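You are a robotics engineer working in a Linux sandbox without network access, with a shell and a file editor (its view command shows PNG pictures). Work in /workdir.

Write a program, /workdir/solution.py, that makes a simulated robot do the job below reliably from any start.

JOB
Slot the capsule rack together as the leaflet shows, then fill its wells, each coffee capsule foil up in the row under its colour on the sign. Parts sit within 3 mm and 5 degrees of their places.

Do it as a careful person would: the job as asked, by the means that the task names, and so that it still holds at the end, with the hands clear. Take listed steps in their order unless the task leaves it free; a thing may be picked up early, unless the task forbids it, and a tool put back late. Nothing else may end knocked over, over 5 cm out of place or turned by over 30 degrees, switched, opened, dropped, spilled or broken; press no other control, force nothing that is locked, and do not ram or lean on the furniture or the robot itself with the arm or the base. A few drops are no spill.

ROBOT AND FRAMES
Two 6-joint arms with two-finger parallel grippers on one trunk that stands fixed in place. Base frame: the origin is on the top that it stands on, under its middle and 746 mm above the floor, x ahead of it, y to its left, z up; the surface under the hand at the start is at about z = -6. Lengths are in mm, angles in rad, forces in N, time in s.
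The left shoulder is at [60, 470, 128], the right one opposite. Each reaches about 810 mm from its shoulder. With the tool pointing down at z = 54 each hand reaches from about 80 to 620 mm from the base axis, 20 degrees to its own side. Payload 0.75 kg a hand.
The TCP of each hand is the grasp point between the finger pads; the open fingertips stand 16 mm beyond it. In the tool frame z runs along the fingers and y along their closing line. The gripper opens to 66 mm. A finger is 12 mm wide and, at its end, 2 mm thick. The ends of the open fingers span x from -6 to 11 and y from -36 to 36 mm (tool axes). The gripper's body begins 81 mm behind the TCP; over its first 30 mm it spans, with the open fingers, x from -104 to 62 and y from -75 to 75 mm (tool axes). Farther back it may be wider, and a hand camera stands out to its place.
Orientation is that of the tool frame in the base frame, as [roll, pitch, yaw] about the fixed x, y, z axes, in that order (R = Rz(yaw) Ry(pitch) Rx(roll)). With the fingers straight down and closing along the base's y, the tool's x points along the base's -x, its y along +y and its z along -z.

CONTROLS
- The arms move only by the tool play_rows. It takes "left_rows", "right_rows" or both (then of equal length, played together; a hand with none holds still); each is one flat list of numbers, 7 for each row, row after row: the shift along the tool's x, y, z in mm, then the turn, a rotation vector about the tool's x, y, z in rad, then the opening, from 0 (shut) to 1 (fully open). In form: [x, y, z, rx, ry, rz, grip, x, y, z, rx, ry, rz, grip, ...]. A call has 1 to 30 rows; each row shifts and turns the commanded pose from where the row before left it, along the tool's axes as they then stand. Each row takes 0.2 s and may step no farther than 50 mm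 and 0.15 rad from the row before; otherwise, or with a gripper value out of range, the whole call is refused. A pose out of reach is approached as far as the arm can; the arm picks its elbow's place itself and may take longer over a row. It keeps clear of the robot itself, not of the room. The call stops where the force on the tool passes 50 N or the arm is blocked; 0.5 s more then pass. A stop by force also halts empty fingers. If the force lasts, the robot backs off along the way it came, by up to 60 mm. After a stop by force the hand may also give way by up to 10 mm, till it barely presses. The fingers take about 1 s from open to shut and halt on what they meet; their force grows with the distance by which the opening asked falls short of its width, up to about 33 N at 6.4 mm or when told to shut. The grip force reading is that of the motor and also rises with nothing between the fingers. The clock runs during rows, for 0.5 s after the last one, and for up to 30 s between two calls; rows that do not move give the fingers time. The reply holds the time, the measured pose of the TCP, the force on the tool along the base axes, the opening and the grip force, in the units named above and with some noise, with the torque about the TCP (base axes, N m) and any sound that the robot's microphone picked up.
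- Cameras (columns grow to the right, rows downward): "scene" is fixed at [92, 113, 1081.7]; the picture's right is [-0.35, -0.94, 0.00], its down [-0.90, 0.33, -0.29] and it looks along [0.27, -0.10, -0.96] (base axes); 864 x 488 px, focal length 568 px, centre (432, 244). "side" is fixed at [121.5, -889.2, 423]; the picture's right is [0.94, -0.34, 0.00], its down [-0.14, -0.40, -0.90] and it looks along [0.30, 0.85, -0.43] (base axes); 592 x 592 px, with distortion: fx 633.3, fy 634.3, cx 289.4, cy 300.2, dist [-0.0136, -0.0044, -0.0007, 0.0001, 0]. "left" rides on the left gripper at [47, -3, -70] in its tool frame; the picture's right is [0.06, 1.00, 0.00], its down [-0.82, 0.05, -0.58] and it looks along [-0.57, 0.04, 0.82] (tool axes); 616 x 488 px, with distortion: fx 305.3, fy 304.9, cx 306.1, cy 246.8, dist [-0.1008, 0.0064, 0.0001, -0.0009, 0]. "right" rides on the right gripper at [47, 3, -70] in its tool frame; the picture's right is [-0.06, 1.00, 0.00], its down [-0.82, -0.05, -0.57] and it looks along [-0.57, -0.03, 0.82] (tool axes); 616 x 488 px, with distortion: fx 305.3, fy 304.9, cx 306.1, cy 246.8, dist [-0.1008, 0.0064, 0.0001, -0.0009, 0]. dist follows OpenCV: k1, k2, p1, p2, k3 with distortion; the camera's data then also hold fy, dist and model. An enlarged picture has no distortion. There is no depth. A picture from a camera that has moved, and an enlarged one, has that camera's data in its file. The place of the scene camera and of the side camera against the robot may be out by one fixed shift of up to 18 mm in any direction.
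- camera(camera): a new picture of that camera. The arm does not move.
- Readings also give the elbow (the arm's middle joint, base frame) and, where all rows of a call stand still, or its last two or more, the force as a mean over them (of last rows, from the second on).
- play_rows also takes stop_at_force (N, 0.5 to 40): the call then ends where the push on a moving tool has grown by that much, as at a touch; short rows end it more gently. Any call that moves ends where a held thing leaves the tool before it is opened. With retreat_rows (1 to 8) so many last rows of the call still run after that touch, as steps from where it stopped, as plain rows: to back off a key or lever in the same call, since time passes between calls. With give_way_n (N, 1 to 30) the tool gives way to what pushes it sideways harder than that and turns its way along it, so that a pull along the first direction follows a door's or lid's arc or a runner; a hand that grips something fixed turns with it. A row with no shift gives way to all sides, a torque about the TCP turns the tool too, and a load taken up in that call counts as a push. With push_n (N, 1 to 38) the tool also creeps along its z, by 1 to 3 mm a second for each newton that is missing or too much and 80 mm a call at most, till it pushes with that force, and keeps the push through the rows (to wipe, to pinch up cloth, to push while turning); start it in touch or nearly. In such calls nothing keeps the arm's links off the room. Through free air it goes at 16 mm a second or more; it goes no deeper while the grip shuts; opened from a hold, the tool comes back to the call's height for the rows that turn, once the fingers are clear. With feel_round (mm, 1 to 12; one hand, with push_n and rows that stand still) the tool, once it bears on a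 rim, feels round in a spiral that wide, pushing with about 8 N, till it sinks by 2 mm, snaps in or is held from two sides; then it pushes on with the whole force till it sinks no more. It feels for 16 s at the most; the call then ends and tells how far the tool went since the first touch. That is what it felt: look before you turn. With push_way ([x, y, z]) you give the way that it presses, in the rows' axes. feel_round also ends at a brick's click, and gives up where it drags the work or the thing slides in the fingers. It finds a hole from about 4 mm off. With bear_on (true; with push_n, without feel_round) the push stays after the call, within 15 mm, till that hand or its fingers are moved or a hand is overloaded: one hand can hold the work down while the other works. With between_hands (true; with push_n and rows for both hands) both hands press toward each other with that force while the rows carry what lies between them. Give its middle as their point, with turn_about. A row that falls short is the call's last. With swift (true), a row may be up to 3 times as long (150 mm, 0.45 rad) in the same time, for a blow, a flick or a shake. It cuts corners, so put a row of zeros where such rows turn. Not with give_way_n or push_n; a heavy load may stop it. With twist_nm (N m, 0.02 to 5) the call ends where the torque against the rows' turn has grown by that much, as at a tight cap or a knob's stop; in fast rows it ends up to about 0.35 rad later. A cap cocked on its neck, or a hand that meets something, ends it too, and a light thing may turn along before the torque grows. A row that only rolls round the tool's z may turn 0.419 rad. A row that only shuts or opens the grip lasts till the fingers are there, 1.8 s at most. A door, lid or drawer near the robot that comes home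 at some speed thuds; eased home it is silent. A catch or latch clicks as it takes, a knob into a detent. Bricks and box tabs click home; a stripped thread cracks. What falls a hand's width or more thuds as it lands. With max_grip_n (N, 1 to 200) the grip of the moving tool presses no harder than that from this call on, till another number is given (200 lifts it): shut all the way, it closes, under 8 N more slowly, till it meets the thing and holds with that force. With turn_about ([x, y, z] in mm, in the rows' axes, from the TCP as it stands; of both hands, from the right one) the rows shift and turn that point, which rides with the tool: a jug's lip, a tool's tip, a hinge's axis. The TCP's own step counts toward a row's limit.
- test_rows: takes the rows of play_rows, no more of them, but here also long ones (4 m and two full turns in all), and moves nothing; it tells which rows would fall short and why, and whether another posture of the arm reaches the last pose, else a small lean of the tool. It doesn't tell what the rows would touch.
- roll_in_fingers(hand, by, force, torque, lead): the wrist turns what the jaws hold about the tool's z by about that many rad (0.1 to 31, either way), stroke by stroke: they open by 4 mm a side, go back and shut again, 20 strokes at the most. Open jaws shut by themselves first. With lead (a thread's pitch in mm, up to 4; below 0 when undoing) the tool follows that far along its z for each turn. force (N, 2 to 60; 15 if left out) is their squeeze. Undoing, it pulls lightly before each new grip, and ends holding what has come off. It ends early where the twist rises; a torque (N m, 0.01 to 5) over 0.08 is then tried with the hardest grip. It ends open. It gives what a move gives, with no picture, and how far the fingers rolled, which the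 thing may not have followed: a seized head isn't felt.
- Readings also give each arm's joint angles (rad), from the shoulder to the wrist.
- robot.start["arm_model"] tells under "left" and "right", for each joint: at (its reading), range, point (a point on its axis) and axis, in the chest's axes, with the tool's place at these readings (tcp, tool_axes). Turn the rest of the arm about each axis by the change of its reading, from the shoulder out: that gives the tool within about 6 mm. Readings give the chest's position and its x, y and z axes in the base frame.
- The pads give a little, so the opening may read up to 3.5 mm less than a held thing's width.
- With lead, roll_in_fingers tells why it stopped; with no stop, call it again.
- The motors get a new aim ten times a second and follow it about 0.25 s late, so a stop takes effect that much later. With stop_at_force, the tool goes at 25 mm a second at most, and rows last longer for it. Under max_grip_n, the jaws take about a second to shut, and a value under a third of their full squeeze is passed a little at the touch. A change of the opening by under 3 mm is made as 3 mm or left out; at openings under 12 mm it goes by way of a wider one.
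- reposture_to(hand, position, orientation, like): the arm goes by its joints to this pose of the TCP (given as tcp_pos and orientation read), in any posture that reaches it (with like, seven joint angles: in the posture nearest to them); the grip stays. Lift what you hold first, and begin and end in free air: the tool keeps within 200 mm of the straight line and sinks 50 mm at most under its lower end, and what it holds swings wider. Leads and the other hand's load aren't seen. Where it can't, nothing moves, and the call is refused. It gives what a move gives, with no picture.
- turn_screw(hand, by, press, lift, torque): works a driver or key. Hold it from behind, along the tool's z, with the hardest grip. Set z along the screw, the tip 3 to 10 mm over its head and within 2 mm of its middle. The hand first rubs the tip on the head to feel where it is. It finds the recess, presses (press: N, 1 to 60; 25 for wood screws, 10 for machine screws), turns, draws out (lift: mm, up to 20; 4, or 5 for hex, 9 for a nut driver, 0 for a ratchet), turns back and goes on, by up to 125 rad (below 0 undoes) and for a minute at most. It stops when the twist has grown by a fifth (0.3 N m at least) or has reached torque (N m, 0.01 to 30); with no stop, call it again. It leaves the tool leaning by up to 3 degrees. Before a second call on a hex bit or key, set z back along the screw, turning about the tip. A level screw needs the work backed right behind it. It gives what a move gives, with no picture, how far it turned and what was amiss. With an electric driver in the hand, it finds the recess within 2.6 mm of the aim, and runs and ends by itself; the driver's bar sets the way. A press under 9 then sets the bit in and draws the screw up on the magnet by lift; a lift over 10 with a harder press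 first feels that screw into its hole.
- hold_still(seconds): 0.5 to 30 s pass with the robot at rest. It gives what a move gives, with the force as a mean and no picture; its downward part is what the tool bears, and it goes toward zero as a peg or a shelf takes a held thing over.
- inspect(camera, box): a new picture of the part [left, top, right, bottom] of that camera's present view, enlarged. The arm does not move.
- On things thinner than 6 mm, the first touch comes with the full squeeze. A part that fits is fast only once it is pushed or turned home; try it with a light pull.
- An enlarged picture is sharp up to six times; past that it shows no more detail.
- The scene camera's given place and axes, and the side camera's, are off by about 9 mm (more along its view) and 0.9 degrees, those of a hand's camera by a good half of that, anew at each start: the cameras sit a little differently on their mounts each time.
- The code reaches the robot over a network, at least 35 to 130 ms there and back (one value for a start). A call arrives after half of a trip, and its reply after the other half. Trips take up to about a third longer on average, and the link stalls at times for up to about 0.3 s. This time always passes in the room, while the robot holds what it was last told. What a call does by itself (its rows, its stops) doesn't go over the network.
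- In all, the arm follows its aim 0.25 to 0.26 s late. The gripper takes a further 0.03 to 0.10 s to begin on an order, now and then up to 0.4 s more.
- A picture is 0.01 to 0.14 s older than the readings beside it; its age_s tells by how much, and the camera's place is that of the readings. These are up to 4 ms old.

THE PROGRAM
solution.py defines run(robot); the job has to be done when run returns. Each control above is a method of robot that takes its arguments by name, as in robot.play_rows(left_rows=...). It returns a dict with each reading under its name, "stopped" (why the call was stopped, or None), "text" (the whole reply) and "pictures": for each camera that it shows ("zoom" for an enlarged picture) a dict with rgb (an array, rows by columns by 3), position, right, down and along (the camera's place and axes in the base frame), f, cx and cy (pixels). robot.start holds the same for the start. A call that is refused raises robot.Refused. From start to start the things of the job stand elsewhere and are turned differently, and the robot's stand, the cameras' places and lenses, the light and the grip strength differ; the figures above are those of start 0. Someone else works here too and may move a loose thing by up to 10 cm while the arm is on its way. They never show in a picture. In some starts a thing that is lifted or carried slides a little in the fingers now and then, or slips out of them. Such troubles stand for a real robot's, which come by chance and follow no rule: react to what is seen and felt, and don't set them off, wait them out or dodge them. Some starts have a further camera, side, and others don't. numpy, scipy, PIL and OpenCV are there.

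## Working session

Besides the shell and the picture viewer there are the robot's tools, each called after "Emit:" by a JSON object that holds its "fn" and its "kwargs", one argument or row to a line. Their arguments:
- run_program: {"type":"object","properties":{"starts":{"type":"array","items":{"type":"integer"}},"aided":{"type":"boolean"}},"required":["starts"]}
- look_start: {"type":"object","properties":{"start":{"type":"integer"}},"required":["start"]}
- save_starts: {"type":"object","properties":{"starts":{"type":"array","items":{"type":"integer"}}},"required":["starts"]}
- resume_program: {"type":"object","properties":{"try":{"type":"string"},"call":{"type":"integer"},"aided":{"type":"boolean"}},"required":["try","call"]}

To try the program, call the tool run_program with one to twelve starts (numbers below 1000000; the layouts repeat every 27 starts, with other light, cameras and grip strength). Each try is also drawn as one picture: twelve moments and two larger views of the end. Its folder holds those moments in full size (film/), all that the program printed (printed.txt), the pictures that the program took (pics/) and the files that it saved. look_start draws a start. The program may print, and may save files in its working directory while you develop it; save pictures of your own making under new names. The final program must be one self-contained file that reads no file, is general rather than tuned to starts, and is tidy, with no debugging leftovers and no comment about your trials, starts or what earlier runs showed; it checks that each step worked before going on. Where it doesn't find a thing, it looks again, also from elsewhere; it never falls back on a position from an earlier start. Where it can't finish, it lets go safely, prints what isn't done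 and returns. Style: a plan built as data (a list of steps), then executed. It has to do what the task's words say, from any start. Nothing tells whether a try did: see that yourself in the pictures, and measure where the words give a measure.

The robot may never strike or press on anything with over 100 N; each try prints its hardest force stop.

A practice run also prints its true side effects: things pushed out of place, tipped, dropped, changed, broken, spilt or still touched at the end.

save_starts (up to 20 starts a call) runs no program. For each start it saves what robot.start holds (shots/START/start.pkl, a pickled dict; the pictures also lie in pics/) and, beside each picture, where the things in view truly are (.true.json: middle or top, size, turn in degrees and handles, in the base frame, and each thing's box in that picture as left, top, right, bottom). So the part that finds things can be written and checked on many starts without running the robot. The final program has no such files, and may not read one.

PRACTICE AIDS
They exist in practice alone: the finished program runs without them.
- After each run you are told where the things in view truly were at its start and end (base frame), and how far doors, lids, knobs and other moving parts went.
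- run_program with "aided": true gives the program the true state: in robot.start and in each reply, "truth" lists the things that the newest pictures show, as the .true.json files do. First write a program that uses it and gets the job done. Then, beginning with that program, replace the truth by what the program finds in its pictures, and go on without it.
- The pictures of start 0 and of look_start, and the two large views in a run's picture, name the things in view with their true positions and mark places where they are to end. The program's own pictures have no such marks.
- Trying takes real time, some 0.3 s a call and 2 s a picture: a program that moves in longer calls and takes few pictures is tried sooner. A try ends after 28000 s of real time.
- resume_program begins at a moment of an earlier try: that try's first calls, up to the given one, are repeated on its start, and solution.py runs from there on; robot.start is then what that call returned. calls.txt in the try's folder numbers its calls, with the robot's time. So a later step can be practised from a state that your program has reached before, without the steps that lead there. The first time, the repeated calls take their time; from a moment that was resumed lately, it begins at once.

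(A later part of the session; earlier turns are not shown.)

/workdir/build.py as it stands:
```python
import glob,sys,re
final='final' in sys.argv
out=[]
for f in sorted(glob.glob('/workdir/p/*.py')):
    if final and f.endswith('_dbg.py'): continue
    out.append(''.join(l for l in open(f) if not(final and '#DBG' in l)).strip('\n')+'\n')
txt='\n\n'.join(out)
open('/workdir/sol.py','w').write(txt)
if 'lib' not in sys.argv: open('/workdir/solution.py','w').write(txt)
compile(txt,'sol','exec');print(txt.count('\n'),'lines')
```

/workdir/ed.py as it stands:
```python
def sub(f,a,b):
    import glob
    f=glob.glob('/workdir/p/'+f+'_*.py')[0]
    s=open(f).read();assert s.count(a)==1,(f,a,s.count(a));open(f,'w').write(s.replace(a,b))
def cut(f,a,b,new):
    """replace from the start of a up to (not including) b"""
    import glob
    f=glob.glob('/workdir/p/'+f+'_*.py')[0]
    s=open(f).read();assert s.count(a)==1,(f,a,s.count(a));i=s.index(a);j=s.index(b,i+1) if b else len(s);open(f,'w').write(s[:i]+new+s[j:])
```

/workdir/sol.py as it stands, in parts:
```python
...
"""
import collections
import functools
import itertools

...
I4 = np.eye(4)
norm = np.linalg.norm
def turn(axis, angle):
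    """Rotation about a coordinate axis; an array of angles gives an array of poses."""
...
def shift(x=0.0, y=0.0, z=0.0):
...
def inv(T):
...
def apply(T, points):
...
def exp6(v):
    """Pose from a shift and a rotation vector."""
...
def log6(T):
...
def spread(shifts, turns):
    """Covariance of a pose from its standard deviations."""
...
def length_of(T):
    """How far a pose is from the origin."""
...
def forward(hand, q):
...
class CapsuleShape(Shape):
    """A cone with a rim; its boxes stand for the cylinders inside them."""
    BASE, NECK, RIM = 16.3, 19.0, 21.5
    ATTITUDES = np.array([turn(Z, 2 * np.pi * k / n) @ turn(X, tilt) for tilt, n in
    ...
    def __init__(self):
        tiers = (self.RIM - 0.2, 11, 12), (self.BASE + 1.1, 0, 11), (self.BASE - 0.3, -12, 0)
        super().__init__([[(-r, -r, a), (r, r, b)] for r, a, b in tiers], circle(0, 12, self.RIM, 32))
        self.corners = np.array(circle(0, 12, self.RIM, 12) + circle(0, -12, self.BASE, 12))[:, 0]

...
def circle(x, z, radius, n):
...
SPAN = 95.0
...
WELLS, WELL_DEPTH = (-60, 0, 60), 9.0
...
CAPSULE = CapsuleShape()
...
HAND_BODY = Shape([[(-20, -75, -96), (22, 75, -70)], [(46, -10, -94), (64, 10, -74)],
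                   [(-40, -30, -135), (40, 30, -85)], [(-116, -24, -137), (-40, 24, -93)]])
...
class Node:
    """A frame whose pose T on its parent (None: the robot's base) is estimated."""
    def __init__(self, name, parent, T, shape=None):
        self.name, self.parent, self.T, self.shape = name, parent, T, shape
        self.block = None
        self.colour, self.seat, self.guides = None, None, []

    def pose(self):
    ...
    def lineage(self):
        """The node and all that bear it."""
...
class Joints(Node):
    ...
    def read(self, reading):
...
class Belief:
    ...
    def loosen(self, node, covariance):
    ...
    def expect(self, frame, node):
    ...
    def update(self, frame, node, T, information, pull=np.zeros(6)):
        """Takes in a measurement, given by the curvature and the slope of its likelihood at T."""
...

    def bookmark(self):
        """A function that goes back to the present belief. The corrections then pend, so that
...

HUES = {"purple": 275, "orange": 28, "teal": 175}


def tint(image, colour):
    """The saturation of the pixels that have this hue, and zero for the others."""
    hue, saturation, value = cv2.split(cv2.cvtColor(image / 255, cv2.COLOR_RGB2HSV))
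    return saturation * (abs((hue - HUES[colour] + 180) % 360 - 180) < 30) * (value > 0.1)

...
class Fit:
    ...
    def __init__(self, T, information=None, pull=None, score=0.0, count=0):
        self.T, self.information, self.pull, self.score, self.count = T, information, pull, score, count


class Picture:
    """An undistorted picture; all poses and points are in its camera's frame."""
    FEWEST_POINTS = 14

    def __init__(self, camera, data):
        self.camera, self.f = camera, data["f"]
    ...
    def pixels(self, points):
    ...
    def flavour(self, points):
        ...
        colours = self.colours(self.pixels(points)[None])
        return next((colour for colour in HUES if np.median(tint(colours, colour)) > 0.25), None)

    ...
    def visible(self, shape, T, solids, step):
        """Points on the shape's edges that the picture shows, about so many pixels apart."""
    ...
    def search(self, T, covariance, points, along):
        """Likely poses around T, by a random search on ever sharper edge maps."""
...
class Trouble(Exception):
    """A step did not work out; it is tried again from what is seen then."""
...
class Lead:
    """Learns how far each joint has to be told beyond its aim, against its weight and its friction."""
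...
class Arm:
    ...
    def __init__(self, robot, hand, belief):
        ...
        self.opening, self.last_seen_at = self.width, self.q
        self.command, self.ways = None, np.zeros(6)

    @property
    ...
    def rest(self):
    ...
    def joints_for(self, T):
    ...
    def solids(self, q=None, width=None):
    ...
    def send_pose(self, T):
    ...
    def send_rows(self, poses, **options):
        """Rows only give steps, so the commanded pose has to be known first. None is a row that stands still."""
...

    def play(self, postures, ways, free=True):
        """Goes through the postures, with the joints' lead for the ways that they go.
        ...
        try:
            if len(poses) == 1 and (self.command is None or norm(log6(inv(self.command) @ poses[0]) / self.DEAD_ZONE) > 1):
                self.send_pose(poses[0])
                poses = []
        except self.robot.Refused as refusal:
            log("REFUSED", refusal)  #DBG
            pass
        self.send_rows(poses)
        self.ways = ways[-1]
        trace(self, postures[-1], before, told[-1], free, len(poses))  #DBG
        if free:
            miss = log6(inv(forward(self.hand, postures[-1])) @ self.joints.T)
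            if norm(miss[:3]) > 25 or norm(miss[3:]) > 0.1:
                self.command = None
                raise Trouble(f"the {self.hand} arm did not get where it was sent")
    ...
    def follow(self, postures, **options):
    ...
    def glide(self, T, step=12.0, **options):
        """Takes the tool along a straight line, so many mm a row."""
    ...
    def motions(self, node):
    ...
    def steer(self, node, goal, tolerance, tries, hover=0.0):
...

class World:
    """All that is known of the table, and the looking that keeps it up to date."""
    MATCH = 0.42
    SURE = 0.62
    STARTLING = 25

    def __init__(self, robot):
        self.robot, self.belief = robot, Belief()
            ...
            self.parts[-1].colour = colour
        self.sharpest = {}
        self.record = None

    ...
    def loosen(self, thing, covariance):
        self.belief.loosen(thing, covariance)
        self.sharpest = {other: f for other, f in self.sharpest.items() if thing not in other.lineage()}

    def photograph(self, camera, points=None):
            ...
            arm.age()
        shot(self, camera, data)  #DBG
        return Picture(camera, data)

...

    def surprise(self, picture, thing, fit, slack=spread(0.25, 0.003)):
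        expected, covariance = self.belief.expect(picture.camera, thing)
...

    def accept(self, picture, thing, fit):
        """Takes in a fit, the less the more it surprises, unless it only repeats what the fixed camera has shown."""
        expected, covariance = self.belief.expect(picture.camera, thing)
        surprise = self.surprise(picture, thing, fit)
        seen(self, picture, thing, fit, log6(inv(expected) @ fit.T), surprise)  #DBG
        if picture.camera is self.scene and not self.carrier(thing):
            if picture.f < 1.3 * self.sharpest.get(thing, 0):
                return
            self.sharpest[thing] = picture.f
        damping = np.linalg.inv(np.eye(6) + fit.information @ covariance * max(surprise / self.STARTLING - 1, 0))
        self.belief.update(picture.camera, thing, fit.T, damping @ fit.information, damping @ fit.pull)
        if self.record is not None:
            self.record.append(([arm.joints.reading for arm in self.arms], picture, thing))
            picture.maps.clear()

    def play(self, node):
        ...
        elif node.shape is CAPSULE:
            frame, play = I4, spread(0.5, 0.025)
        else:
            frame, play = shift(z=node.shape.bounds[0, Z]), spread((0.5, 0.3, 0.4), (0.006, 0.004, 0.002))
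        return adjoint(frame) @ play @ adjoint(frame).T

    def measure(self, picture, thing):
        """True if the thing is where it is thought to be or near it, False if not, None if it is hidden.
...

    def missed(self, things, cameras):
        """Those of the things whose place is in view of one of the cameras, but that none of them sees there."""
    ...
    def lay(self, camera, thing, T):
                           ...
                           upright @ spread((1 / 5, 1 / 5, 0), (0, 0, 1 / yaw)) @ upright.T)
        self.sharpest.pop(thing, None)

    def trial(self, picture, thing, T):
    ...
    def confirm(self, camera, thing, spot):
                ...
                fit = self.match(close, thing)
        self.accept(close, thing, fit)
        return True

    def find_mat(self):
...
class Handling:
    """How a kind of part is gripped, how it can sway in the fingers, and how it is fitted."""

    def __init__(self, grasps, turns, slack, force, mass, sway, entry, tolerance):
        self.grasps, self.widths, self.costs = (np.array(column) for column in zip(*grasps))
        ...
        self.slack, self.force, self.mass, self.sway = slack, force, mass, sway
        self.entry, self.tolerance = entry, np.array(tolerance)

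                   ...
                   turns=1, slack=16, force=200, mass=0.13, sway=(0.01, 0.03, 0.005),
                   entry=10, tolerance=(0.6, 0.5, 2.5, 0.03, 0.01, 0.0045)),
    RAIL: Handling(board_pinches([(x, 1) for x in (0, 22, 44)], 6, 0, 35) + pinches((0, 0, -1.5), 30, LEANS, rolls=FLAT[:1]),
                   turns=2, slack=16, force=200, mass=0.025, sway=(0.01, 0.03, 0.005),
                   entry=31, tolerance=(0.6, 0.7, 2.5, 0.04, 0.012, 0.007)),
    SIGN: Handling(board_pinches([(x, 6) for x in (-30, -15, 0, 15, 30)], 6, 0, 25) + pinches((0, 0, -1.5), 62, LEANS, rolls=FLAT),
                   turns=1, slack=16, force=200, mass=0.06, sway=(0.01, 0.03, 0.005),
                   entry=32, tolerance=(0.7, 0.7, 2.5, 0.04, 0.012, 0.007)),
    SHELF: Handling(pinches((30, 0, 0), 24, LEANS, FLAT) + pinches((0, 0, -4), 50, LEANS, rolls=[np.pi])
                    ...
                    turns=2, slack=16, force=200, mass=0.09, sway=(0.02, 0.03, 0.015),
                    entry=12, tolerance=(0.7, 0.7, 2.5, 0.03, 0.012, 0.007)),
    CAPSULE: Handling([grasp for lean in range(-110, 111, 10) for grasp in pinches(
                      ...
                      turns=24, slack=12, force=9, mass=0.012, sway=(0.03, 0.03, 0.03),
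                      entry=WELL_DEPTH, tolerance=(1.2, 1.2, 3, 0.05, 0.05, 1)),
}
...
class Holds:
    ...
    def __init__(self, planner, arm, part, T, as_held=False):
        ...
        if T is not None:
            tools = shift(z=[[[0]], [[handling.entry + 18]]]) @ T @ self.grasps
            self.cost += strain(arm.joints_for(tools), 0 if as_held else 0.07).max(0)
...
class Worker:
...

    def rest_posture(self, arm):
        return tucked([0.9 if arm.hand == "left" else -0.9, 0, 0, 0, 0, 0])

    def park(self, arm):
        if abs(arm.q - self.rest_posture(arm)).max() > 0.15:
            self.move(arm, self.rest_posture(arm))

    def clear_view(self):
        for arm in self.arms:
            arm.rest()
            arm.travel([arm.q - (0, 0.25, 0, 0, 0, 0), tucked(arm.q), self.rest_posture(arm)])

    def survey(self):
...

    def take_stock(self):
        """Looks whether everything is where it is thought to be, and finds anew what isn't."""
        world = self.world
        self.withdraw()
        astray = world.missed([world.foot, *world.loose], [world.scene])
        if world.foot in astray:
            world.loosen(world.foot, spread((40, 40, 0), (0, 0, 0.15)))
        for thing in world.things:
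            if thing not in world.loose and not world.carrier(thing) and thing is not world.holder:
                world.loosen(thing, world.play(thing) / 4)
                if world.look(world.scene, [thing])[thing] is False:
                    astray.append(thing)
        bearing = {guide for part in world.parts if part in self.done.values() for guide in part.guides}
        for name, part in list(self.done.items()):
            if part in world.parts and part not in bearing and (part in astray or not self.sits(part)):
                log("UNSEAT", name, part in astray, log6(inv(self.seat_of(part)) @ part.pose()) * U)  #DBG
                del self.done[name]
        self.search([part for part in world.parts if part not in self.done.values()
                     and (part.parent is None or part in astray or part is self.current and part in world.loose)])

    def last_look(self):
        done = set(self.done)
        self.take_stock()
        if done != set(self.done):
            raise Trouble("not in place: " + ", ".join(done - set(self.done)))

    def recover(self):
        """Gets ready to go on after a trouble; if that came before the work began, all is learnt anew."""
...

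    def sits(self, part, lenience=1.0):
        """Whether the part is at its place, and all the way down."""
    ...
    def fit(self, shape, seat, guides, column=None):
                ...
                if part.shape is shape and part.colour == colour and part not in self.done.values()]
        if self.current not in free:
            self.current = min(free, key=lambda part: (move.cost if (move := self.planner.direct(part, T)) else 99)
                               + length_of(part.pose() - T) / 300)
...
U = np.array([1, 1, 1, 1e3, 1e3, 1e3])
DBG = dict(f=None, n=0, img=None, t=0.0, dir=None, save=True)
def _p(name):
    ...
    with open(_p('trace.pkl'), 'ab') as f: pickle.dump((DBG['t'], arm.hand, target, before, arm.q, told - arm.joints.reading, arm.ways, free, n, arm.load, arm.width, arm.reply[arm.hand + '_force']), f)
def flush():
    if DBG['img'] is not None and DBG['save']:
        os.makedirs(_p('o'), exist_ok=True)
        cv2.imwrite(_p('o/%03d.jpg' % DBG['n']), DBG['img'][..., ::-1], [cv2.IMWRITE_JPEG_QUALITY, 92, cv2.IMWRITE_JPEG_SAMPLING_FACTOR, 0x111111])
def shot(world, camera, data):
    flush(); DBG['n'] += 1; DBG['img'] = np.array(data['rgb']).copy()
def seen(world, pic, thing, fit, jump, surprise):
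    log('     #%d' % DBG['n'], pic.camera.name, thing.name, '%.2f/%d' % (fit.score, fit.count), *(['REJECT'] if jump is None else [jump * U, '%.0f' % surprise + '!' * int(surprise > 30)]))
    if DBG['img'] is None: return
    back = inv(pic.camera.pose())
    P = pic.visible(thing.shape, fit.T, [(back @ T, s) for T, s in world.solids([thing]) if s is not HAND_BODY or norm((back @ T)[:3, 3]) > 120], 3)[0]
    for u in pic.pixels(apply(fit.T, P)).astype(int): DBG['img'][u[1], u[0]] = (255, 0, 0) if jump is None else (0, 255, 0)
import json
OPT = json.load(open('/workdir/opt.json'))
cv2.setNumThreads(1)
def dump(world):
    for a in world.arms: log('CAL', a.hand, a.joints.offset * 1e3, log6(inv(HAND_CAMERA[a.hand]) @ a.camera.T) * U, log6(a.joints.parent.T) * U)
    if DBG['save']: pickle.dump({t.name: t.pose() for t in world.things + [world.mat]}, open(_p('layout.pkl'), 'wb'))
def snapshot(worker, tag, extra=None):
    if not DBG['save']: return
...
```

```bash
cd /workdir && python - <<'E'
import sys;sys.path.insert(0,'src')
from dbg import *
np.set_printoptions(precision=0)
for run,lo,hi in (('015_start4',169.5,180.7),('015_start11',158.5,169.6)):
  for t,h,tg,b,q,lead,ways,free,n,load,w,F in loadtrace(run):
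    if lo<=t<=hi: print('%.1f'%t,n,'want',((tg-b)*1e3).round().astype(int),'got',((q-b)*1e3).round().astype(int),'lead',(lead*1e3).round().astype(int))
  print(np.round(q*100))
import re,collections
c=collections.Counter()
for f in glob.glob('runs/015*/log.txt'):
    L=open(f).read().split('\n')
    for a,b in zip(L,L[1:]):
        if ' dip ' in b and 'steer' in a:c[int(a.split()[2])]+=1
print(sorted(c.items()))
E
```

```text
169.6 0 want [ 0  3  3 -2 -1 -2] got [  3   3   6 -10  -3   4] lead [ 0 -6 -1  8 -3 -8]
170.9 0 want [ 0  4  0  4 -8 -6] got [ -1   4   0  12  -9 -14] lead [ 1 -6 -6  2 -3  4]
171.7 0 want [ 0  0  0 -6  0  8] got [ 0  2 -1 -2  1  8] lead [  1 -26  -6  -2  -1   6]
172.5 1 want [ 0  0  0 -4  0  0] got [ 0 -1  1  0 -1  1] lead [  0 -24  -7  -3   0   1]
173.3 1 want [ 0  0  0 -4  0  0] got [ 1  0  0 -8 -1  3] lead [ -1 -24  -7   4   1  -1]
174.1 1 want [ 0  0  0  3  0 -3] got [-1  1 -1  1  2 -1] lead [  1 -25  -5   7  -3  -4]
174.9 0 want [ 0 -1  0  0  0  0] got [ 0 -1  2 -1  0  0] lead [  1 -43  -9   4   0   2]
175.7 1 want [ 0 -1  0  4  0 -5] got [ 0 -4 -1 -1  2  2] lead [  1 -40  -5  11  -2  -9]
176.5 0 want [ -4   3   0  14   0 -14] got [ -2   3   0  14  -1 -10] lead [-4 -5 -7  8  1 -8]
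177.3 0 want [ 0  0  0 -5  0  0] got [ 0  2 -2 -8  2  2] lead [  0 -26  -5   4  -3  -3]
178.1 0 want [ 0 -1  0  0  0  0] got [-1  0  0  3  7 -3] lead [  1 -42  -6   2  -7   2]
178.9 0 want [ 0  0  0  0 -7  0] got [  0   0   1   2 -14  -1] lead [ -1 -24  -7   3   3   0]
179.7 0 want [ 0 -3  5  0  0  0] got [ 0  0  3  0  5 -3] lead [ -1 -45   3   5  -3   2]
180.6 0 want [ 0 13  0  0  0  0] got [ 0  7  0  0  4 -1] lead [ 0  0 -6  5 -1  0]
[ 116.   57.  119.  -54.  132. -203.]
158.6 0 want [-3  3  1  3 -2 -7] got [ -3   5  -1   5   1 -12] lead [ -3 -10   0  -2  -7   1]
159.9 0 want [ 0  7 -5  0  0  0] got [ 0  7 -9 -1  3  0] lead [  0  -9 -14  -4  -3   0]
160.7 0 want [0 2 0 0 0 0] got [ 0  1  0  0 -1  0] lead [-1 -7 -9 -5  1  0]
161.4 1 want [0 1 0 0 0 0] got [-1  1  1  1  0 -3] lead [ 0 -8 -9 -7  1  3]
162.4 0 want [0 0 0 0 0 3] got [ 0 -1  2  0 -1  0] lead [ -1 -31 -10  -5   1   5]
163.2 1 want [0 0 0 0 0 3] got [0 0 0 0 0 0] lead [ -1 -32  -9  -5   1   7]
163.9 1 want [0 0 0 0 0 3] got [ 0  1 -2 -1  3  9] lead [ -1 -33  -7  -4  -2  -1]
164.7 0 want [  0 -14  26   0 -26   0] got [  0 -11  23  -3 -21   2] lead [  0 -59   3  -2 -11  -1]
165.5 0 want [2 0 0 0 0 0] got [ 0  1  2  1 -4 -3] lead [  4 -34 -10  -6   3   4]
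166.3 0 want [ 0 -3  0  3  0  0] got [ 1 -4  0  3  4  1] lead [ -1 -57  -8  -1  -5   0]
167.1 0 want [ 0  3 -4 -3  0  0] got [ 0 -1  0 -8 -5  3] lead [  1  -5 -20  -5   3  -2]
167.9 0 want [ 0  2  0  5  0 -2] got [ 0  6 -5  2  4  0] lead [  0 -12  -3   3  -5  -4]
168.7 0 want [ 0 -3  3  4  0 -3] got [ 1 -1  5  8  0 -8] lead [  0 -59  -2  -3  -2   2]
169.5 0 want [ 0 10  0  0  0  0] got [-1  3  1  1  0 -1] lead [  1  -2 -10  -4  -2   2]
[-101.   97.   29.    5.  218. -268.]
[(0, 11), (1, 24), (2, 17), (3, 9), (4, 8), (5, 2), (6, 2), (7, 1), (8, 2), (9, 3), (10, 1), (11, 26)]
```

```bash
cd /workdir && cp -r p p_015 && python - <<'E'
from ed import *
# A capsule with two circles
sub('b','''    """A cone with a rim; its boxes stand for the cylinders inside them."""
    BASE, NECK, RIM = 16.3, 19.0, 21.5''','''    """A cone with a rim and a foil; its boxes stand for the cylinders inside them."""
    BASE, NECK, FOIL, RIM = 16.3, 19.0, 20.5, 21.5''')
sub('b','''for r, a, b in tiers], circle(0, 12, self.RIM, 32))''','''for r, a, b in tiers],
                         circle(0, 12, self.RIM, 32) + circle(0, 12, self.FOIL, 32))''')
# belief
sub('c','''        self.block = None
''','''        self.block, self.sharpest = None, 0
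''')
sub('c','''    def bookmark(self):''','''    def keep(self):
        """A function that brings back the present belief."""
        P, states = self.P.copy(), [dict(vars(node)) for node in self.nodes]

        def bring_back():
            self.P = P.copy()
            for node, state in zip(self.nodes, states):
                vars(node).update(state)
        return bring_back

    def bookmark(self):''')
# vision
sub('d','HUES = {"purple": 275, "orange": 28, "teal": 175}','HUES = {"purple": 293, "orange": 31, "teal": 168}')
sub('d','''def tint(image, colour):''','''def tint(image, colour, within=38):''')
sub('d','''% 360 - 180) < 30)''','''% 360 - 180) < within)''')
sub('d','''if np.median(tint(colours, colour)) > 0.25), None)''','''if np.median(tint(colours, colour, 49)) > 0.2), None)''')
sub('d','''        self.T, self.information, self.pull, self.score, self.count = T, information, pull, score, count
''','''        self.T, self.information, self.pull, self.score, self.count = T, information, pull, score, count
        self.surprise = 0.0

    @property
    def evidence(self):
        """About the logarithm of its likelihood."""
        return 0.22 * self.count * (self.score - 0.45) - min(self.surprise, 80) / 4
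''')
# world
sub('f','''    STARTLING = 25
''','''    STARTLING = 25
    PROOF = 6
''')
sub('f','''        self.sharpest = {}
''','')
sub('f','''        self.sharpest = {other: f for other, f in self.sharpest.items() if thing not in other.lineage()}
''','''        for other in self.things:
            other.sharpest *= thing not in other.lineage()
''')
sub('f','''        self.sharpest.pop(thing, None)
''','''        thing.sharpest = 0
''')
cut('f','    def surprise(self','    def play(self','''    def accept(self, picture, thing, fit):
        """Takes in a fit, the less the more it surprises, unless it only repeats what the fixed camera has shown."""
        expected, covariance = self.belief.expect(picture.camera, thing)
        jump = log6(inv(expected) @ fit.T)
        fit.surprise = jump @ np.linalg.solve(covariance + spread(0.25, 0.003), jump)
        fit.jump = jump  #DBG
        if picture.camera is self.scene and not self.carrier(thing):
            if picture.f < 1.3 * thing.sharpest:
                return
            thing.sharpest = picture.f
        damping = np.linalg.inv(np.eye(6) + fit.information @ covariance * max(fit.surprise / self.STARTLING - 1, 0))
        self.belief.update(picture.camera, thing, fit.T, damping @ fit.information, damping @ fit.pull)

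''')
cut('f','    def measure(self','    def missed(self','''    def suppose(self, movers, sights):
        """Takes in the sights, supposing that these things or hands have moved unseen."""
        for node in movers:
            self.loosen(node, 25 * self.play(node))
        fits = {}
        for sight in dict.fromkeys(sights):
            fit = fits[sight] = self.match(*sight)
            if fit.score > self.MATCH:
                self.accept(*sight, fit)
        return Account(sum(fit.evidence for fit in fits.values()) - self.PROOF * len(movers), movers, fits, self.belief.keep())

    def suspects(self, picture, thing):
        """What may have moved, if the picture doesn't show the thing as expected."""
        hands = [arm.tool for arm in self.arms if (arm.tool is thing.parent) != (arm.camera is picture.camera)]
        return hands + [node for node in thing.lineage() if node in (thing, self.foot, self.holder) and self.record is None]

    def measure(self, sights):
        """Takes in sights, each a picture and a thing in it, by the account that explains them best together.
        Gives for each thing True if it is seen at or near its place, False if not, and None if that is hidden."""
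        start_again = self.belief.keep()
        last, best = None, self.suppose([], sights)
        first = best  #DBG
        while best is not last and len(best.movers) < 3:
            last = best
            doubtful = [sight for sight, fit in last.fits.items()
                        if fit.count > 30 and (fit.score < self.SURE or fit.surprise > self.STARTLING)]
            for sight in doubtful:
                for node in self.suspects(*sight):
                    if node not in last.movers:
                        start_again()
                        best = max(best, self.suppose([*last.movers, node], [sight, *last.fits]), key=lambda account: account.evidence)
        best.adopt()
        if best.movers: log("   MOVED", [n.name for n in best.movers], "%.1f" % (best.evidence - first.evidence), ["%s %.2f/%d %.0f" % (t.name, f.score, f.count, f.surprise) for (p, t), f in first.fits.items() if f.count and (f.score < self.SURE or f.surprise > self.STARTLING)])  #DBG
        for sight in sights: seen(self, *sight, best.fits[sight])  #DBG
        return {thing: self.verdict([fit for sight, fit in best.fits.items() if sight[1] is thing]) for _, thing in sights}

    def verdict(self, fits):
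        if sum(fit.count * (fit.score - self.MATCH) for fit in fits) > 0:
            return True
        return False if sum(fit.count for fit in fits) > 30 else None

    def view(self, camera, things, also=(), margin=12.0):
        """The sights of things in a new picture framed on them, and of those that it may also show."""
        points = np.vstack([apply(t.pose(), t.shape.corners + margin * np.sign(t.shape.corners)) for t in things])
        picture = self.photograph(camera, points)
        return [(picture, thing) for thing in dict.fromkeys([*also, *things])]

    def look(self, camera, thing, margin=12.0):
        (picture, _), = sights = self.view(camera, [thing], margin=margin)
        found = self.measure(sights)[thing]
        if found and self.record is not None:
            self.record.append(([arm.joints.reading for arm in self.arms], picture, thing))
            picture.maps.clear()
        return found

''')
sub('f','''class World:
''','''# One explanation of a set of pictures: what has moved, the fits that follow, and a function that adopts it.
Account = collections.namedtuple("Account", "evidence movers fits adopt")


class World:
''')
sub('f','''        shot(self, camera, data)  #DBG
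''','''        if True: return shot(Picture(camera, data), data)  #DBG
''')
sub('f','''        self.accept(close, thing, fit)
''','''        self.accept(close, thing, fit)
        seen(self, close, thing, fit)  #DBG
''')
cut('z','def flush','import json','''def flush():
    for pic in DBG['pics'] if DBG['save'] else ():
        os.makedirs(_p('o'), exist_ok=True)
        cv2.imwrite(_p('o/%03d.jpg' % pic.n), pic.img[..., ::-1], [cv2.IMWRITE_JPEG_QUALITY, 92, cv2.IMWRITE_JPEG_SAMPLING_FACTOR, 0x111111])
    DBG['pics'] = []; DBG['used'] = False
def shot(pic, data):
    if DBG.get('used'): flush()
    DBG['n'] += 1; pic.n = DBG['n']; pic.img = np.array(data['rgb']).copy(); DBG['pics'].append(pic)
    return pic
def seen(world, pic, thing, fit):
    DBG['used'] = True
    if not fit.count: return
    ok = hasattr(fit, 'jump')
    log('     #%d' % getattr(pic, 'n', 0), pic.camera.name, thing.name, '%.2f/%d' % (fit.score, fit.count), *([fit.jump * U, '%.0f' % fit.surprise + '!' * int(fit.surprise > 30)] if ok else ['REJECT']))
    if not hasattr(pic, 'img'): return
    back = inv(pic.camera.pose())
    P = pic.visible(thing.shape, fit.T, [(back @ T, s) for T, s in world.solids([thing]) if s is not HAND_BODY or norm((back @ T)[:3, 3]) > 120], 3)[0]
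    for u in pic.pixels(apply(fit.T, P)).astype(int): pic.img[u[1], u[0]] = (0, 255, 0) if ok else (255, 0, 0)
''')
sub('z',"DBG = dict(f=None, n=0, img=None,","DBG = dict(f=None, n=0, pics=[],")
E
grep -n "\.look(\|\.measure(" p/*.py
```

```text
p/f_world.py:151:        found = self.measure(sights)[thing]
p/h_skills.py:79:                if world.look(world.scene, [thing])[thing] is False:
p/h_skills.py:132:                        good += bool(world.look(arm.camera, [thing], margin=45 if good < 2 else 15)[thing])
p/h_skills.py:158:                self.world.measure(picture, sign)
p/h_skills.py:199:            if not world.look(arm.camera, [part])[part]:
p/h_skills.py:231:            if self.world.look(arm.camera, [part])[part] is not False:
p/h_skills.py:267:        self.world.look(arm.camera, [part])
p/h_skills.py:275:        self.world.look(self.world.scene, [part])
p/h_skills.py:279:            self.world.look(taker.camera, [part])
p/h_skills.py:317:            sights = [world.look(world.scene, [world.foot, part], [world.foot, *part.guides])]
p/h_skills.py:318:            sights += [world.look(camera, [part], part.guides, margin=30) for camera in cameras]
```

```bash
cd /workdir && python - <<'E'
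from ed import *
# arm
cut('e','        try:\n            if len(poses) == 1','        self.send_rows(poses)\n','''        if len(poses) == 1 and (self.command is None or norm(log6(inv(self.command) @ poses[0]) / self.DEAD_ZONE) > 1):
            with contextlib.suppress(self.robot.Refused):
                self.send_pose(poses[0])
                poses = []
''')
sub('a','import collections\n','import collections\nimport contextlib\n')
sub('e','''        trace(self, postures[-1], before, told[-1], free, len(poses))  #DBG
        if free:
            miss = log6(inv(forward(self.hand, postures[-1])) @ self.joints.T)
''','''        trace(self, postures[-1], before, told[-1], free, len(poses))  #DBG
        miss = log6(inv(forward(self.hand, postures[-1])) @ self.joints.T)
        self.stalls = self.stalls + 1 if free and norm(miss[:3]) > 4 and abs(self.q - before).max() < 0.012 else 0
        if free:
''')
sub('e','''            if norm(miss[:3]) > 25 or norm(miss[3:]) > 0.1:''','''            if norm(miss[:3]) > 25 or norm(miss[3:]) > 0.1 or self.stalls > 2:''')
sub('e','''        self.command, self.ways = None, np.zeros(6)
''','''        self.command, self.ways, self.stalls = None, np.zeros(6), 0
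''')
# handling
sub('g','''slack, force, mass, sway, entry, tolerance):''','''slack, force, mass, sway, entries, tolerance):''')
sub('g','''        self.entry, self.tolerance = entry, np.array(tolerance)''','''        self.entries, self.tolerance = entries, np.array(tolerance)''')
sub('g','''and how it is fitted."""''','''and how it is fitted:
    the heights over its seat at which it enters a guide, and how truly it has to be aimed there."""''')
sub('g','entry=10, tolerance=(0.6, 0.5, 2.5, 0.03, 0.01, 0.0045)','entries=[10], tolerance=(0.7, 0.7, 3, 0.04, 0.015, 0.007)')
sub('g','entry=31, tolerance=(0.6, 0.7, 2.5, 0.04, 0.012, 0.007)','entries=[31, 16], tolerance=(0.8, 0.8, 3, 0.05, 0.015, 0.008)')
sub('g','entry=32, tolerance=(0.7, 0.7, 2.5, 0.04, 0.012, 0.007)','entries=[32, 24], tolerance=(0.8, 0.8, 3, 0.05, 0.015, 0.008)')
sub('g','entry=12, tolerance=(0.7, 0.7, 2.5, 0.03, 0.012, 0.007)','entries=[12], tolerance=(0.8, 0.8, 3, 0.04, 0.015, 0.008)')
sub('g','entry=WELL_DEPTH,','entries=[WELL_DEPTH],')
sub('g','handling.entry + 18','handling.entries[0] + 18')
# skills
cut('h','    def rest_posture','    def park','''    def rest_posture(self, arm):
        """Out of the scene camera's way; a hand that holds something stays over the table."""
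        outward = -0.25 if self.world.held_by(arm) else 0.9
        return tucked([outward if arm.hand == "left" else -outward, 0, 0, 0, 0, 0])

''')
sub('h','''            arm.rest()
            part = self.world.held_by(arm)
''','''            arm.rest()
            arm.lead, arm.stalls, part = Lead(arm.hand), 0, self.world.held_by(arm)
''')
cut('h','    def take_stock','    def recover','''    def take_stock(self):
        """Looks whether everything is where it is thought to be, and finds anew what isn't.
        Gives the steps whose parts have left their seats; those that nothing was built on are to be done again."""
        world = self.world
        self.withdraw()
        astray = world.missed([world.foot, *world.loose], [world.scene])
        if world.foot in astray:
            world.loosen(world.foot, spread((40, 40, 0), (0, 0, 0.15)))
        for base in (world.foot, world.holder):
            things = [thing for thing in world.things if base in thing.lineage()]
            seen = world.measure(world.view(world.scene, things))
            astray += [thing for thing in things if seen[thing] is False]
        fitted = {name: part for name, part in self.done.items() if part in world.parts}
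        amiss = [name for name, part in fitted.items() if part in astray or not self.sits(part)]
        for name in amiss:
            log("AMISS", name, fitted[name] in astray, log6(inv(self.seat_of(fitted[name])) @ fitted[name].pose()) * U)  #DBG
            if fitted[name].shape is list(fitted.values())[-1].shape:
                del self.done[name]
        self.search([part for part in world.parts if part not in self.done.values()
                     and (part.parent is None or part in astray or part is self.current and part in world.loose)])
        return amiss

    def last_look(self):
        if amiss := self.take_stock():
            raise Trouble("not in place: " + ", ".join(amiss))

''')
sub('h','''bool(world.look(arm.camera, [thing], margin=45 if good < 2 else 15)[thing])''','''bool(world.look(arm.camera, thing, margin=45 if good < 2 else 15))''')
sub('h','''self.world.measure(picture, sign)''','''self.world.measure([(picture, sign)])''')
sub('h','''world.look(arm.camera, [part])[part]:''','''world.look(arm.camera, part):''')
sub('h','''self.world.look(arm.camera, [part])[part] is not False''','''self.world.look(arm.camera, part) is not False''')
sub('h','''self.world.look(arm.camera, [part])''','''self.world.look(arm.camera, part)''')
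sub('h','''look(self.world.scene, [part])''','''look(self.world.scene, part)''')
sub('h','''look(taker.camera, [part])''','''look(taker.camera, part)''')
cut('h','    def sits','    def bring','''    def proud(self, part):
        """How high the higher end of the part stands over its seat."""
        error = inv(self.seat_of(part)) @ part.pose()
        return apply(error, part.shape.bounds * (1, 0, 0))[:, Z].max()

    def sits(self, part, lenience=1.0):
        """Whether the part is at its place, and all the way down."""
        error = inv(part.guides[0].pose() @ part.seat) @ part.pose()
        return max(norm(error[:2, 3]) / 3, self.proud(part) / 3, np.degrees(np.arccos(min(error[Z, Z], 1))) / 5) < lenience

    def ease_in(self, arm, part, T, entry):
        """Takes the held part past a height over its seat T at which it enters a guide. Where it catches,
        it is rubbed about under a light push, ever wider. False if that doesn't help."""
        sole = Node("sole", part, shift(z=part.shape.bounds[0, Z]))
        arm.steer(sole, shift(z=entry) @ T @ sole.T, HANDLING[part.shape].tolerance, 7, hover=4)
        # The first millimetres are made by the shoulder alone, as that lands the truest.
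        dip = (entry - 3 + (T - part.pose())[Z, 3]) / arm.motions(sole)[Z, 1]
        arm.follow([arm.q + (0, dip, 0, 0, 0, 0)], free=False)
        log("   dip", log6(inv(T @ sole.T) @ sole.pose()) * U)  #DBG
        x, y, yaw = np.sin(np.outer((3, 2, 4), np.linspace(0, 2 * np.pi, 30)))
        for rub in [I4[None]] + [shift(reach * x, reach * y) @ turn(Z, reach * yaw / SPAN) for reach in (1.5, 3.5)]:
            height = min(entry - 5, (part.pose() - T)[Z, 3])
            arm.follow(arm.joints_for(shift(z=height) @ T @ rub @ inv(part.T)), free=False)
            self.check_hold(arm, part)
            log("   rub", len(rub), log6(inv(T @ sole.T) @ sole.pose()) * U, "proud %.1f" % (self.proud(part) - entry))  #DBG
            if self.proud(part) < entry - 2:
                return True
        return False

    def insert(self, arm, part):
        """Lowers the held part into its seat, watching it against the parts that guide it."""
        log("INSERT", arm.hand, part.name)  #DBG
        world, entries, helper = self.world, HANDLING[part.shape].entries, self.world.other(arm)
        symmetry = self.aim(arm, part, self.seat_of(part))
        cameras = [arm.camera]

        def goal(height=0):
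            if "bias" in OPT and world.carrier(part): return shift(z=height) @ self.seat_of(part) @ exp6(OPT["bias"]) @ symmetry  #DBG
            return shift(z=height) @ self.seat_of(part) @ symmetry

        def observe():
            sights = world.view(world.scene, [world.foot, part], [world.foot, *part.guides])
            for camera in cameras:
                sights += world.view(camera, [part], part.guides, margin=30)
            seen = world.measure(sights)
            log("   off", log6(inv(self.seat_of(part) @ symmetry) @ part.pose()) * U)  #DBG
            for thing in (part.guides[0], part):
                if seen[thing] is False:
                    raise Trouble(f"the {thing.name} isn't where it should be")

        self.park(helper)
        high = self.clear_of(arm, goal() @ inv(part.T))
        lane = self.planner.lane(arm, goal(entries[0] + 9) @ inv(part.T), high)
        self.move(arm, arm.joints_for(lane @ high))
        if part.shape is not CAPSULE:
            rim = part.shape.points(22)
            rim = apply(goal(entries[0] + 3), rim[rim[:, Z] < rim[:, Z].min() + 1])
            if self.watch(helper, rim, extra=arm.solids(arm.joints_for(goal() @ inv(part.T)))):
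                cameras.append(helper.camera)
        self.check_hold(arm, part)
        observe()
        self.carry(arm, part, lane @ goal(entries[0] + 9))
        for _ in range(5):
            self.carry(arm, part, goal(entries[0] + 7), 20)
            world.loosen(part, world.play(part) / 9)
            observe()
            if all(self.ease_in(arm, part, goal(), entry) for entry in entries):
                self.lower(arm, part, goal())
                self.check_hold(arm, part)
            for guide in part.guides:
                world.loosen(guide, world.play(guide) / 9)
            observe()
            if self.sits(part, lenience=1.5):
                break
            log("AGAIN")  #DBG
            self.carry(arm, part, goal(entries[0] + 10), 4)
            self.check_hold(arm, part)
        else:
            raise Trouble(f"the {part.name} doesn't go in")
        self.let_go(arm, part, part.guides[0])
        self.belief.update(part.parent, part, inv(part.parent.pose()) @ goal(), np.linalg.inv(2 * world.play(part)))
        arm.glide(self.clear_of(arm, arm.tool.pose()), 6)
        observe()
        if not self.sits(part):
            raise Trouble(f"the {part.name} hasn't stayed in its seat")

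''')
sub('h','''        if self.current not in free:
            self.current = min(''','''        free = [part for part in free if length_of(part.pose() - T) < 25] or free
        if self.current not in free:
            self.current = min(''')
sub('f','''frame, play = I4, spread(0.5, 0.025)''','''frame, play = I4, spread((0.6, 0.6, 0.5), (0.015, 0.015, 0.05))''')
sub('f','''spread((0.5, 0.3, 0.4), (0.006, 0.004, 0.002))''','''spread((0.5, 0.4, 0.4), (0.006, 0.004, 0.003))''')
E
python build.py; grep "=====" runs/015_start19/log.txt | head -12
```

```text
2118 lines
   0.0 ===== 0_0 clearing the view cpu 0 calls 0
  14.0 ===== 1_0 survey cpu 0 calls 6
  14.0 ===== 2_0 calibration cpu 6 calls 27
 117.9 ===== 3_0 left side cpu 9 calls 64
 165.2 ===== 4_0 right side cpu 11 calls 112
 217.4 ===== 5_0 rail cpu 14 calls 160
 258.7 ===== 6_0 sign cpu 16 calls 199
 325.6 ===== 7_0 top shelf cpu 19 calls 278
 367.0 ===== 8_0 second shelf cpu 20 calls 314
 415.3 ===== 9_0 third shelf cpu 22 calls 352
 502.4 ===== 10_0 bottom shelf cpu 26 calls 415
 585.0 ===== 11_0 reading the sign cpu 30 calls 476
```

```bash
cd /workdir && echo '{"bias":[1.2,1.0,0,0,0,0],"steps":9}' > opt.json
```

```text
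(no output)
```

Emit:
{"fn": "run_program", "kwargs": {
  "starts": [4,19,11]
}}

```text
start 4: the program ran to its end; ended at 471 s after 339 calls; force stops 0; side effects: none; picture: runs/016_start4/film.png
truly, at the start (base frame, mm): slate foot middle [369.0, 62.0, 10.0], turned -86.0 degrees; stepped side middle [519.0, 383.0, 91.0], turned -86.0 degrees; stepped side middle [473.0, 380.0, 91.0], turned -86.0 degrees; cross rail middle [388.0, 374.0, 26.0], turned -86.0 degrees; flavour sign middle [430.0, 377.0, 42.0], turned -86.0 degrees; capsule shelf middle [314.0, 369.0, 11.0], turned -85.0 degrees; coffee capsule middle [414.0, -130.0, 15.0], turned -86.0 degrees; coffee capsule middle [424.0, -278.0, 15.0], turned 8.0 degrees; coffee capsule middle [419.0, -204.0, 15.0], turned -39.0 degrees; capsule shelf middle [149.0, 259.0, 3.0], turned 95.0 degrees; coffee capsule middle [487.0, -200.0, 15.0], turned 149.0 degrees; coffee capsule middle [549.0, -74.0, 15.0], turned 165.0 degrees; coffee capsule middle [482.0, -126.0, 15.0], turned 102.0 degrees; capsule shelf middle [350.0, -245.0, 11.0], turned -87.0 degrees; coffee capsule middle [497.0, -347.0, 15.0], turned -117.0 degrees; coffee capsule middle [429.0, -352.0, 15.0], turned 55.0 degrees
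truly, at the end (base frame, mm): slate foot middle [370.0, 62.0, 10.0], turned -86.0 degrees; stepped side middle [377.0, -33.0, 87.0], turned 4.0 degrees; stepped side middle [364.0, 157.0, 87.0], turned 4.0 degrees; cross rail middle [372.0, 62.0, 74.0], turned 94.0 degrees; flavour sign middle [474.0, 69.0, 166.0], turned -86.0 degrees; capsule shelf middle [439.0, 66.0, 121.0], turned 94.0 degrees; coffee capsule middle [414.0, -130.0, 15.0], turned -86.0 degrees; coffee capsule middle [424.0, -278.0, 15.0], turned 8.0 degrees; coffee capsule middle [419.0, -204.0, 15.0], turned -39.0 degrees; capsule shelf middle [387.0, 62.0, 97.0], turned -86.0 degrees; coffee capsule middle [487.0, -200.0, 15.0], turned 149.0 degrees; coffee capsule middle [549.0, -74.0, 15.0], turned 165.0 degrees; coffee capsule middle [482.0, -126.0, 15.0], turned 102.0 degrees; capsule shelf middle [350.0, -245.0, 11.0], turned -87.0 degrees; coffee capsule middle [497.0, -347.0, 15.0], turned -117.0 degrees; coffee capsule middle [429.0, -352.0, 15.0], turned 55.0 degrees

start 19: the program ran to its end; ended at 453 s after 329 calls; force stops 0; side effects: none; picture: runs/016_start19/film.png
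truly, at the start (base frame, mm): slate foot middle [446.0, 77.0, 10.0], turned -176.0 degrees; stepped side middle [517.0, 349.0, 91.0], turned -84.0 degrees; stepped side middle [472.0, 344.0, 91.0], turned -84.0 degrees; cross rail middle [386.0, 335.0, 26.0], turned -84.0 degrees; flavour sign middle [428.0, 339.0, 42.0], turned -84.0 degrees; capsule shelf middle [312.0, 327.0, 11.0], turned -82.0 degrees; coffee capsule middle [434.0, -168.0, 15.0], turned -84.0 degrees; coffee capsule middle [450.0, -315.0, 15.0], turned 10.0 degrees; coffee capsule middle [291.0, -126.0, 15.0], turned -44.0 degrees; capsule shelf middle [174.0, 215.0, 9.0], turned 116.0 degrees; coffee capsule middle [281.0, -205.0, 15.0], turned -178.0 degrees; coffee capsule middle [569.0, -153.0, 15.0], turned -68.0 degrees; coffee capsule middle [501.0, -161.0, 15.0], turned 104.0 degrees; capsule shelf middle [374.0, -285.0, 11.0], turned -85.0 degrees; coffee capsule middle [525.0, -381.0, 15.0], turned -115.0 degrees; coffee capsule middle [458.0, -389.0, 15.0], turned 57.0 degrees
truly, at the end (base frame, mm): slate foot middle [447.0, 75.0, 10.0], turned -176.0 degrees; stepped side middle [353.0, 68.0, 87.0], turned -86.0 degrees; stepped side middle [542.0, 82.0, 87.0], turned -86.0 degrees; cross rail middle [448.0, 73.0, 73.0], turned -176.0 degrees; flavour sign middle [455.0, -29.0, 166.0], turned -176.0 degrees; capsule shelf middle [452.0, 6.0, 121.0], turned 4.0 degrees; coffee capsule middle [434.0, -168.0, 15.0], turned -84.0 degrees; coffee capsule middle [450.0, -315.0, 15.0], turned 10.0 degrees; coffee capsule middle [291.0, -126.0, 15.0], turned -44.0 degrees; capsule shelf middle [448.0, 58.0, 97.0], turned 4.0 degrees; coffee capsule middle [281.0, -205.0, 15.0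], turned -178.0 degrees; coffee capsule middle [569.0, -153.0, 15.0], turned -68.0 degrees; coffee capsule middle [501.0, -161.0, 15.0], turned 104.0 degrees; capsule shelf middle [374.0, -285.0, 11.0], turned -85.0 degrees; coffee capsule middle [525.0, -381.0, 15.0], turned -115.0 degrees; coffee capsule middle [458.0, -389.0, 15.0], turned 57.0 degrees

start 11: the program ran to its end; ended at 648 s after 498 calls; force stops 0; side effects: none; picture: runs/016_start11/film.png
truly, at the start (base frame, mm): slate foot middle [338.0, 69.0, 13.0], turned -178.0 degrees; stepped side middle [523.0, 356.0, 94.0], turned -84.0 degrees; stepped side middle [477.0, 351.0, 94.0], turned -84.0 degrees; cross rail middle [391.0, 342.0, 29.0], turned -84.0 degrees; flavour sign middle [433.0, 347.0, 45.0], turned -84.0 degrees; capsule shelf middle [318.0, 334.0, 14.0], turned -82.0 degrees; coffee capsule middle [440.0, -161.0, 18.0], turned -84.0 degrees; coffee capsule middle [570.0, -61.0, 18.0], turned 32.0 degrees; coffee capsule middle [448.0, -234.0, 18.0], turned -37.0 degrees; capsule shelf middle [68.0, 297.0, 6.0], turned -18.0 degrees; coffee capsule middle [516.0, -227.0, 18.0], turned 151.0 degrees; coffee capsule middle [575.0, -146.0, 18.0], turned -68.0 degrees; coffee capsule middle [507.0, -153.0, 18.0], turned 104.0 degrees; capsule shelf middle [380.0, -278.0, 14.0], turned -85.0 degrees; coffee capsule middle [532.0, -374.0, 18.0], turned -115.0 degrees; coffee capsule middle [590.0, -288.0, 18.0], turned 94.0 degrees
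truly, at the end (base frame, mm): slate foot middle [339.0, 68.0, 13.0], turned -178.0 degrees; stepped side middle [244.0, 64.0, 90.0], turned -88.0 degrees; stepped side middle [434.0, 70.0, 90.0], turned -88.0 degrees; cross rail middle [340.0, 66.0, 77.0], turned -178.0 degrees; flavour sign middle [343.0, -37.0, 169.0], turned -178.0 degrees; capsule shelf middle [339.0, 51.0, 100.0], turned 2.0 degrees; coffee capsule middle [440.0, -161.0, 18.0], turned -84.0 degrees; coffee capsule middle [570.0, -61.0, 18.0], turned 32.0 degrees; coffee capsule middle [448.0, -235.0, 18.0], turned -37.0 degrees; capsule shelf middle [68.0, 297.0, 6.0], turned -18.0 degrees; coffee capsule middle [516.0, -227.0, 18.0], turned 151.0 degrees; coffee capsule middle [575.0, -146.0, 18.0], turned -68.0 degrees; coffee capsule middle [508.0, -154.0, 18.0], turned 104.0 degrees; capsule shelf middle [380.0, -278.0, 14.0], turned -85.0 degrees; coffee capsule middle [532.0, -374.0, 18.0], turned -115.0 degrees; coffee capsule middle [590.0, -288.0, 18.0], turned 94.0 degrees
```

```bash
cd /workdir && cat > ins <<'E'
#!/usr/bin/env python
# compact summary of insertions
import sys,re,glob
for r in sys.argv[1:]:
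  for f in sorted(glob.glob(f'/workdir/runs/{r}/log.txt')):
    print('==',f.split('/')[3],end='');last=''
    for l in open(f):
        w=l.split()
        if len(w)<2: continue
        if w[1]=='=====':
            print(last+'\n'+w[0],w[2],end=' ');last=''
        elif w[1] in('PICK','PUT','HANDOVER'):print(w[1]+w[2][0],end=' ')
        elif w[1]=='rub':print(('r' if w[2]!='1' else '')+w[-1],end=' ')
        elif w[1]=='AGAIN':print('AGAIN@'+w[0],end=' ')
        elif w[1] in('MOVED','TROUBLE','AMISS','STOP'):print('<'+' '.join(w).replace("'",'').replace('capsule','c')[:110]+'>',end=' ')
        elif w[1]=='off':last='off '+' '.join('%.0f'%float(x) if i>2 else x for i,x in enumerate(re.findall(r'-?\d+\.\d*',l.split('off')[1])[:5]))
    print(last)
E
chmod +x ins; ./ins '016*'
```

```text
== 016_start11
0.0 0_0 
14.4 1_0 
14.4 2_0 
159.9 3_0 PICKl 0.4 r0.3 r-0.4 AGAIN@211.4 0.6 r0.4 r0.5 AGAIN@231.0 0.8 r0.6 r-5.7 off 0.7 -0. 0.5 2 0
259.6 4_0 PICKl <301.9 MOVED [side 2] 0.5 [side 2 0.61/342 2]> <301.9 MOVED [side 2, left hand] 16.5 [foot 0.54/238 1, side 2 0.27/316 0]> -5.2 off 0.4 0.6 0.1 0 3
320.2 5_0 PICKl <336.6 MOVED [rail] 1.2 [rail 0.52/234 0]> -2.1 2.3 r-3.5 off -0.2 0.7 1. -0 1
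378.7 6_0 PICKl -4.0 -3.6 AGAIN@424.9 <429.0 MOVED [side 1] 18.7 [side 1 0.78/112 35, side 1 0.76/115 35]> -2.8 -2.8 AGAIN@440.1 -1.1 r-3.8 0.5 r-3.6 AGAIN@470.0 -2.3 -0.0 r-5.0 off -0.3 -1. -0.3 1 0
495.0 7_0 PICKr PUTr PICKl <554.4 MOVED [shelf 3] 9.1 [shelf 3 0.42/315 0]> -4.3 off -0.4 -0.5 0.2 1 -0
601.9 8_0 PICKl -3.8 off 0.8 0.2 0.2 -7 -4
== 016_start19
0.0 0_0 
14.0 1_0 
65.8 2_0 
167.0 3_0 PICKl -0.3 r-4.1 <209.4 MOVED [side 1] 0.7 [side 1 0.51/383 1]> <209.4 MOVED [side 1] 21.3 [side 1 0.56/298 0]> off 0.2 0.2 0.2 4 1
214.6 4_0 PICKl <226.8 MOVED [side 2] 3.3 [side 2 0.62/271 0]> -5.0 off 0.3 0.7 0.3 1 2
258.8 5_0 PICKl -5.4 -3.9 <303.1 MOVED [side 1] 8.0 [side 1 0.50/335 2]> <307.8 MOVED [side 1] 7.2 [side 1 0.51/336 13]> off 0.6 0.6 1. -0 -2
307.8 6_0 PICKl -3.1 -5.4 off -0.4 -0. -0.4 -1 -4
357.4 7_0 PICKl -6.2 off -0.3 0.5 0.3 -4 -1
401.6 8_0 PICKl -5.7 off -0.6 -0.6 0.3 6 -2
== 016_start4
0.0 0_0 
14.4 1_0 
14.4 2_0 
134.7 3_0 PICKl <167.2 MOVED [side 1] 10.2 [side 1 0.54/270 17]> -4.3 off 0.7 0.1 0.3 -0 0
181.0 4_0 PICKl -3.4 off 0.6 0.1 0.4 -0 -0
236.4 5_0 PICKl -4.6 -6.8 <290.5 MOVED [side 2, side 1] 16.0 [side 1 0.52/112 11, side 2 0.79/155 32, side 1 0.57/19 3]> <296.2 MOVED [side 2, side 1] 49.9 [side 1 0.67/92 65, side 2 0.73/153 65, side 2 0.39/164 0]> off -0.3 -0.2 1. 4 -2
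296.2 6_0 PICKl -3.8 -2.9 off -0.5 -0. -0.2 4 0
351.1 7_0 PICKl <386.4 MOVED [shelf 3] 7.9 [shelf 3 0.36/230 0]> -0.3 r-5.4 off -0.7 0.5 0.6 2 1
410.1 8_0 PICKl <449.5 MOVED [foot] 3.6 [foot 0.62/210 1, shelf 1 0.60/324 0]> 0.7 r-5.0 <470.9 MOVED [foot] 2.7 [foot 0.61/203 0]> off 0.4 0.5 0.8 -6 1
```

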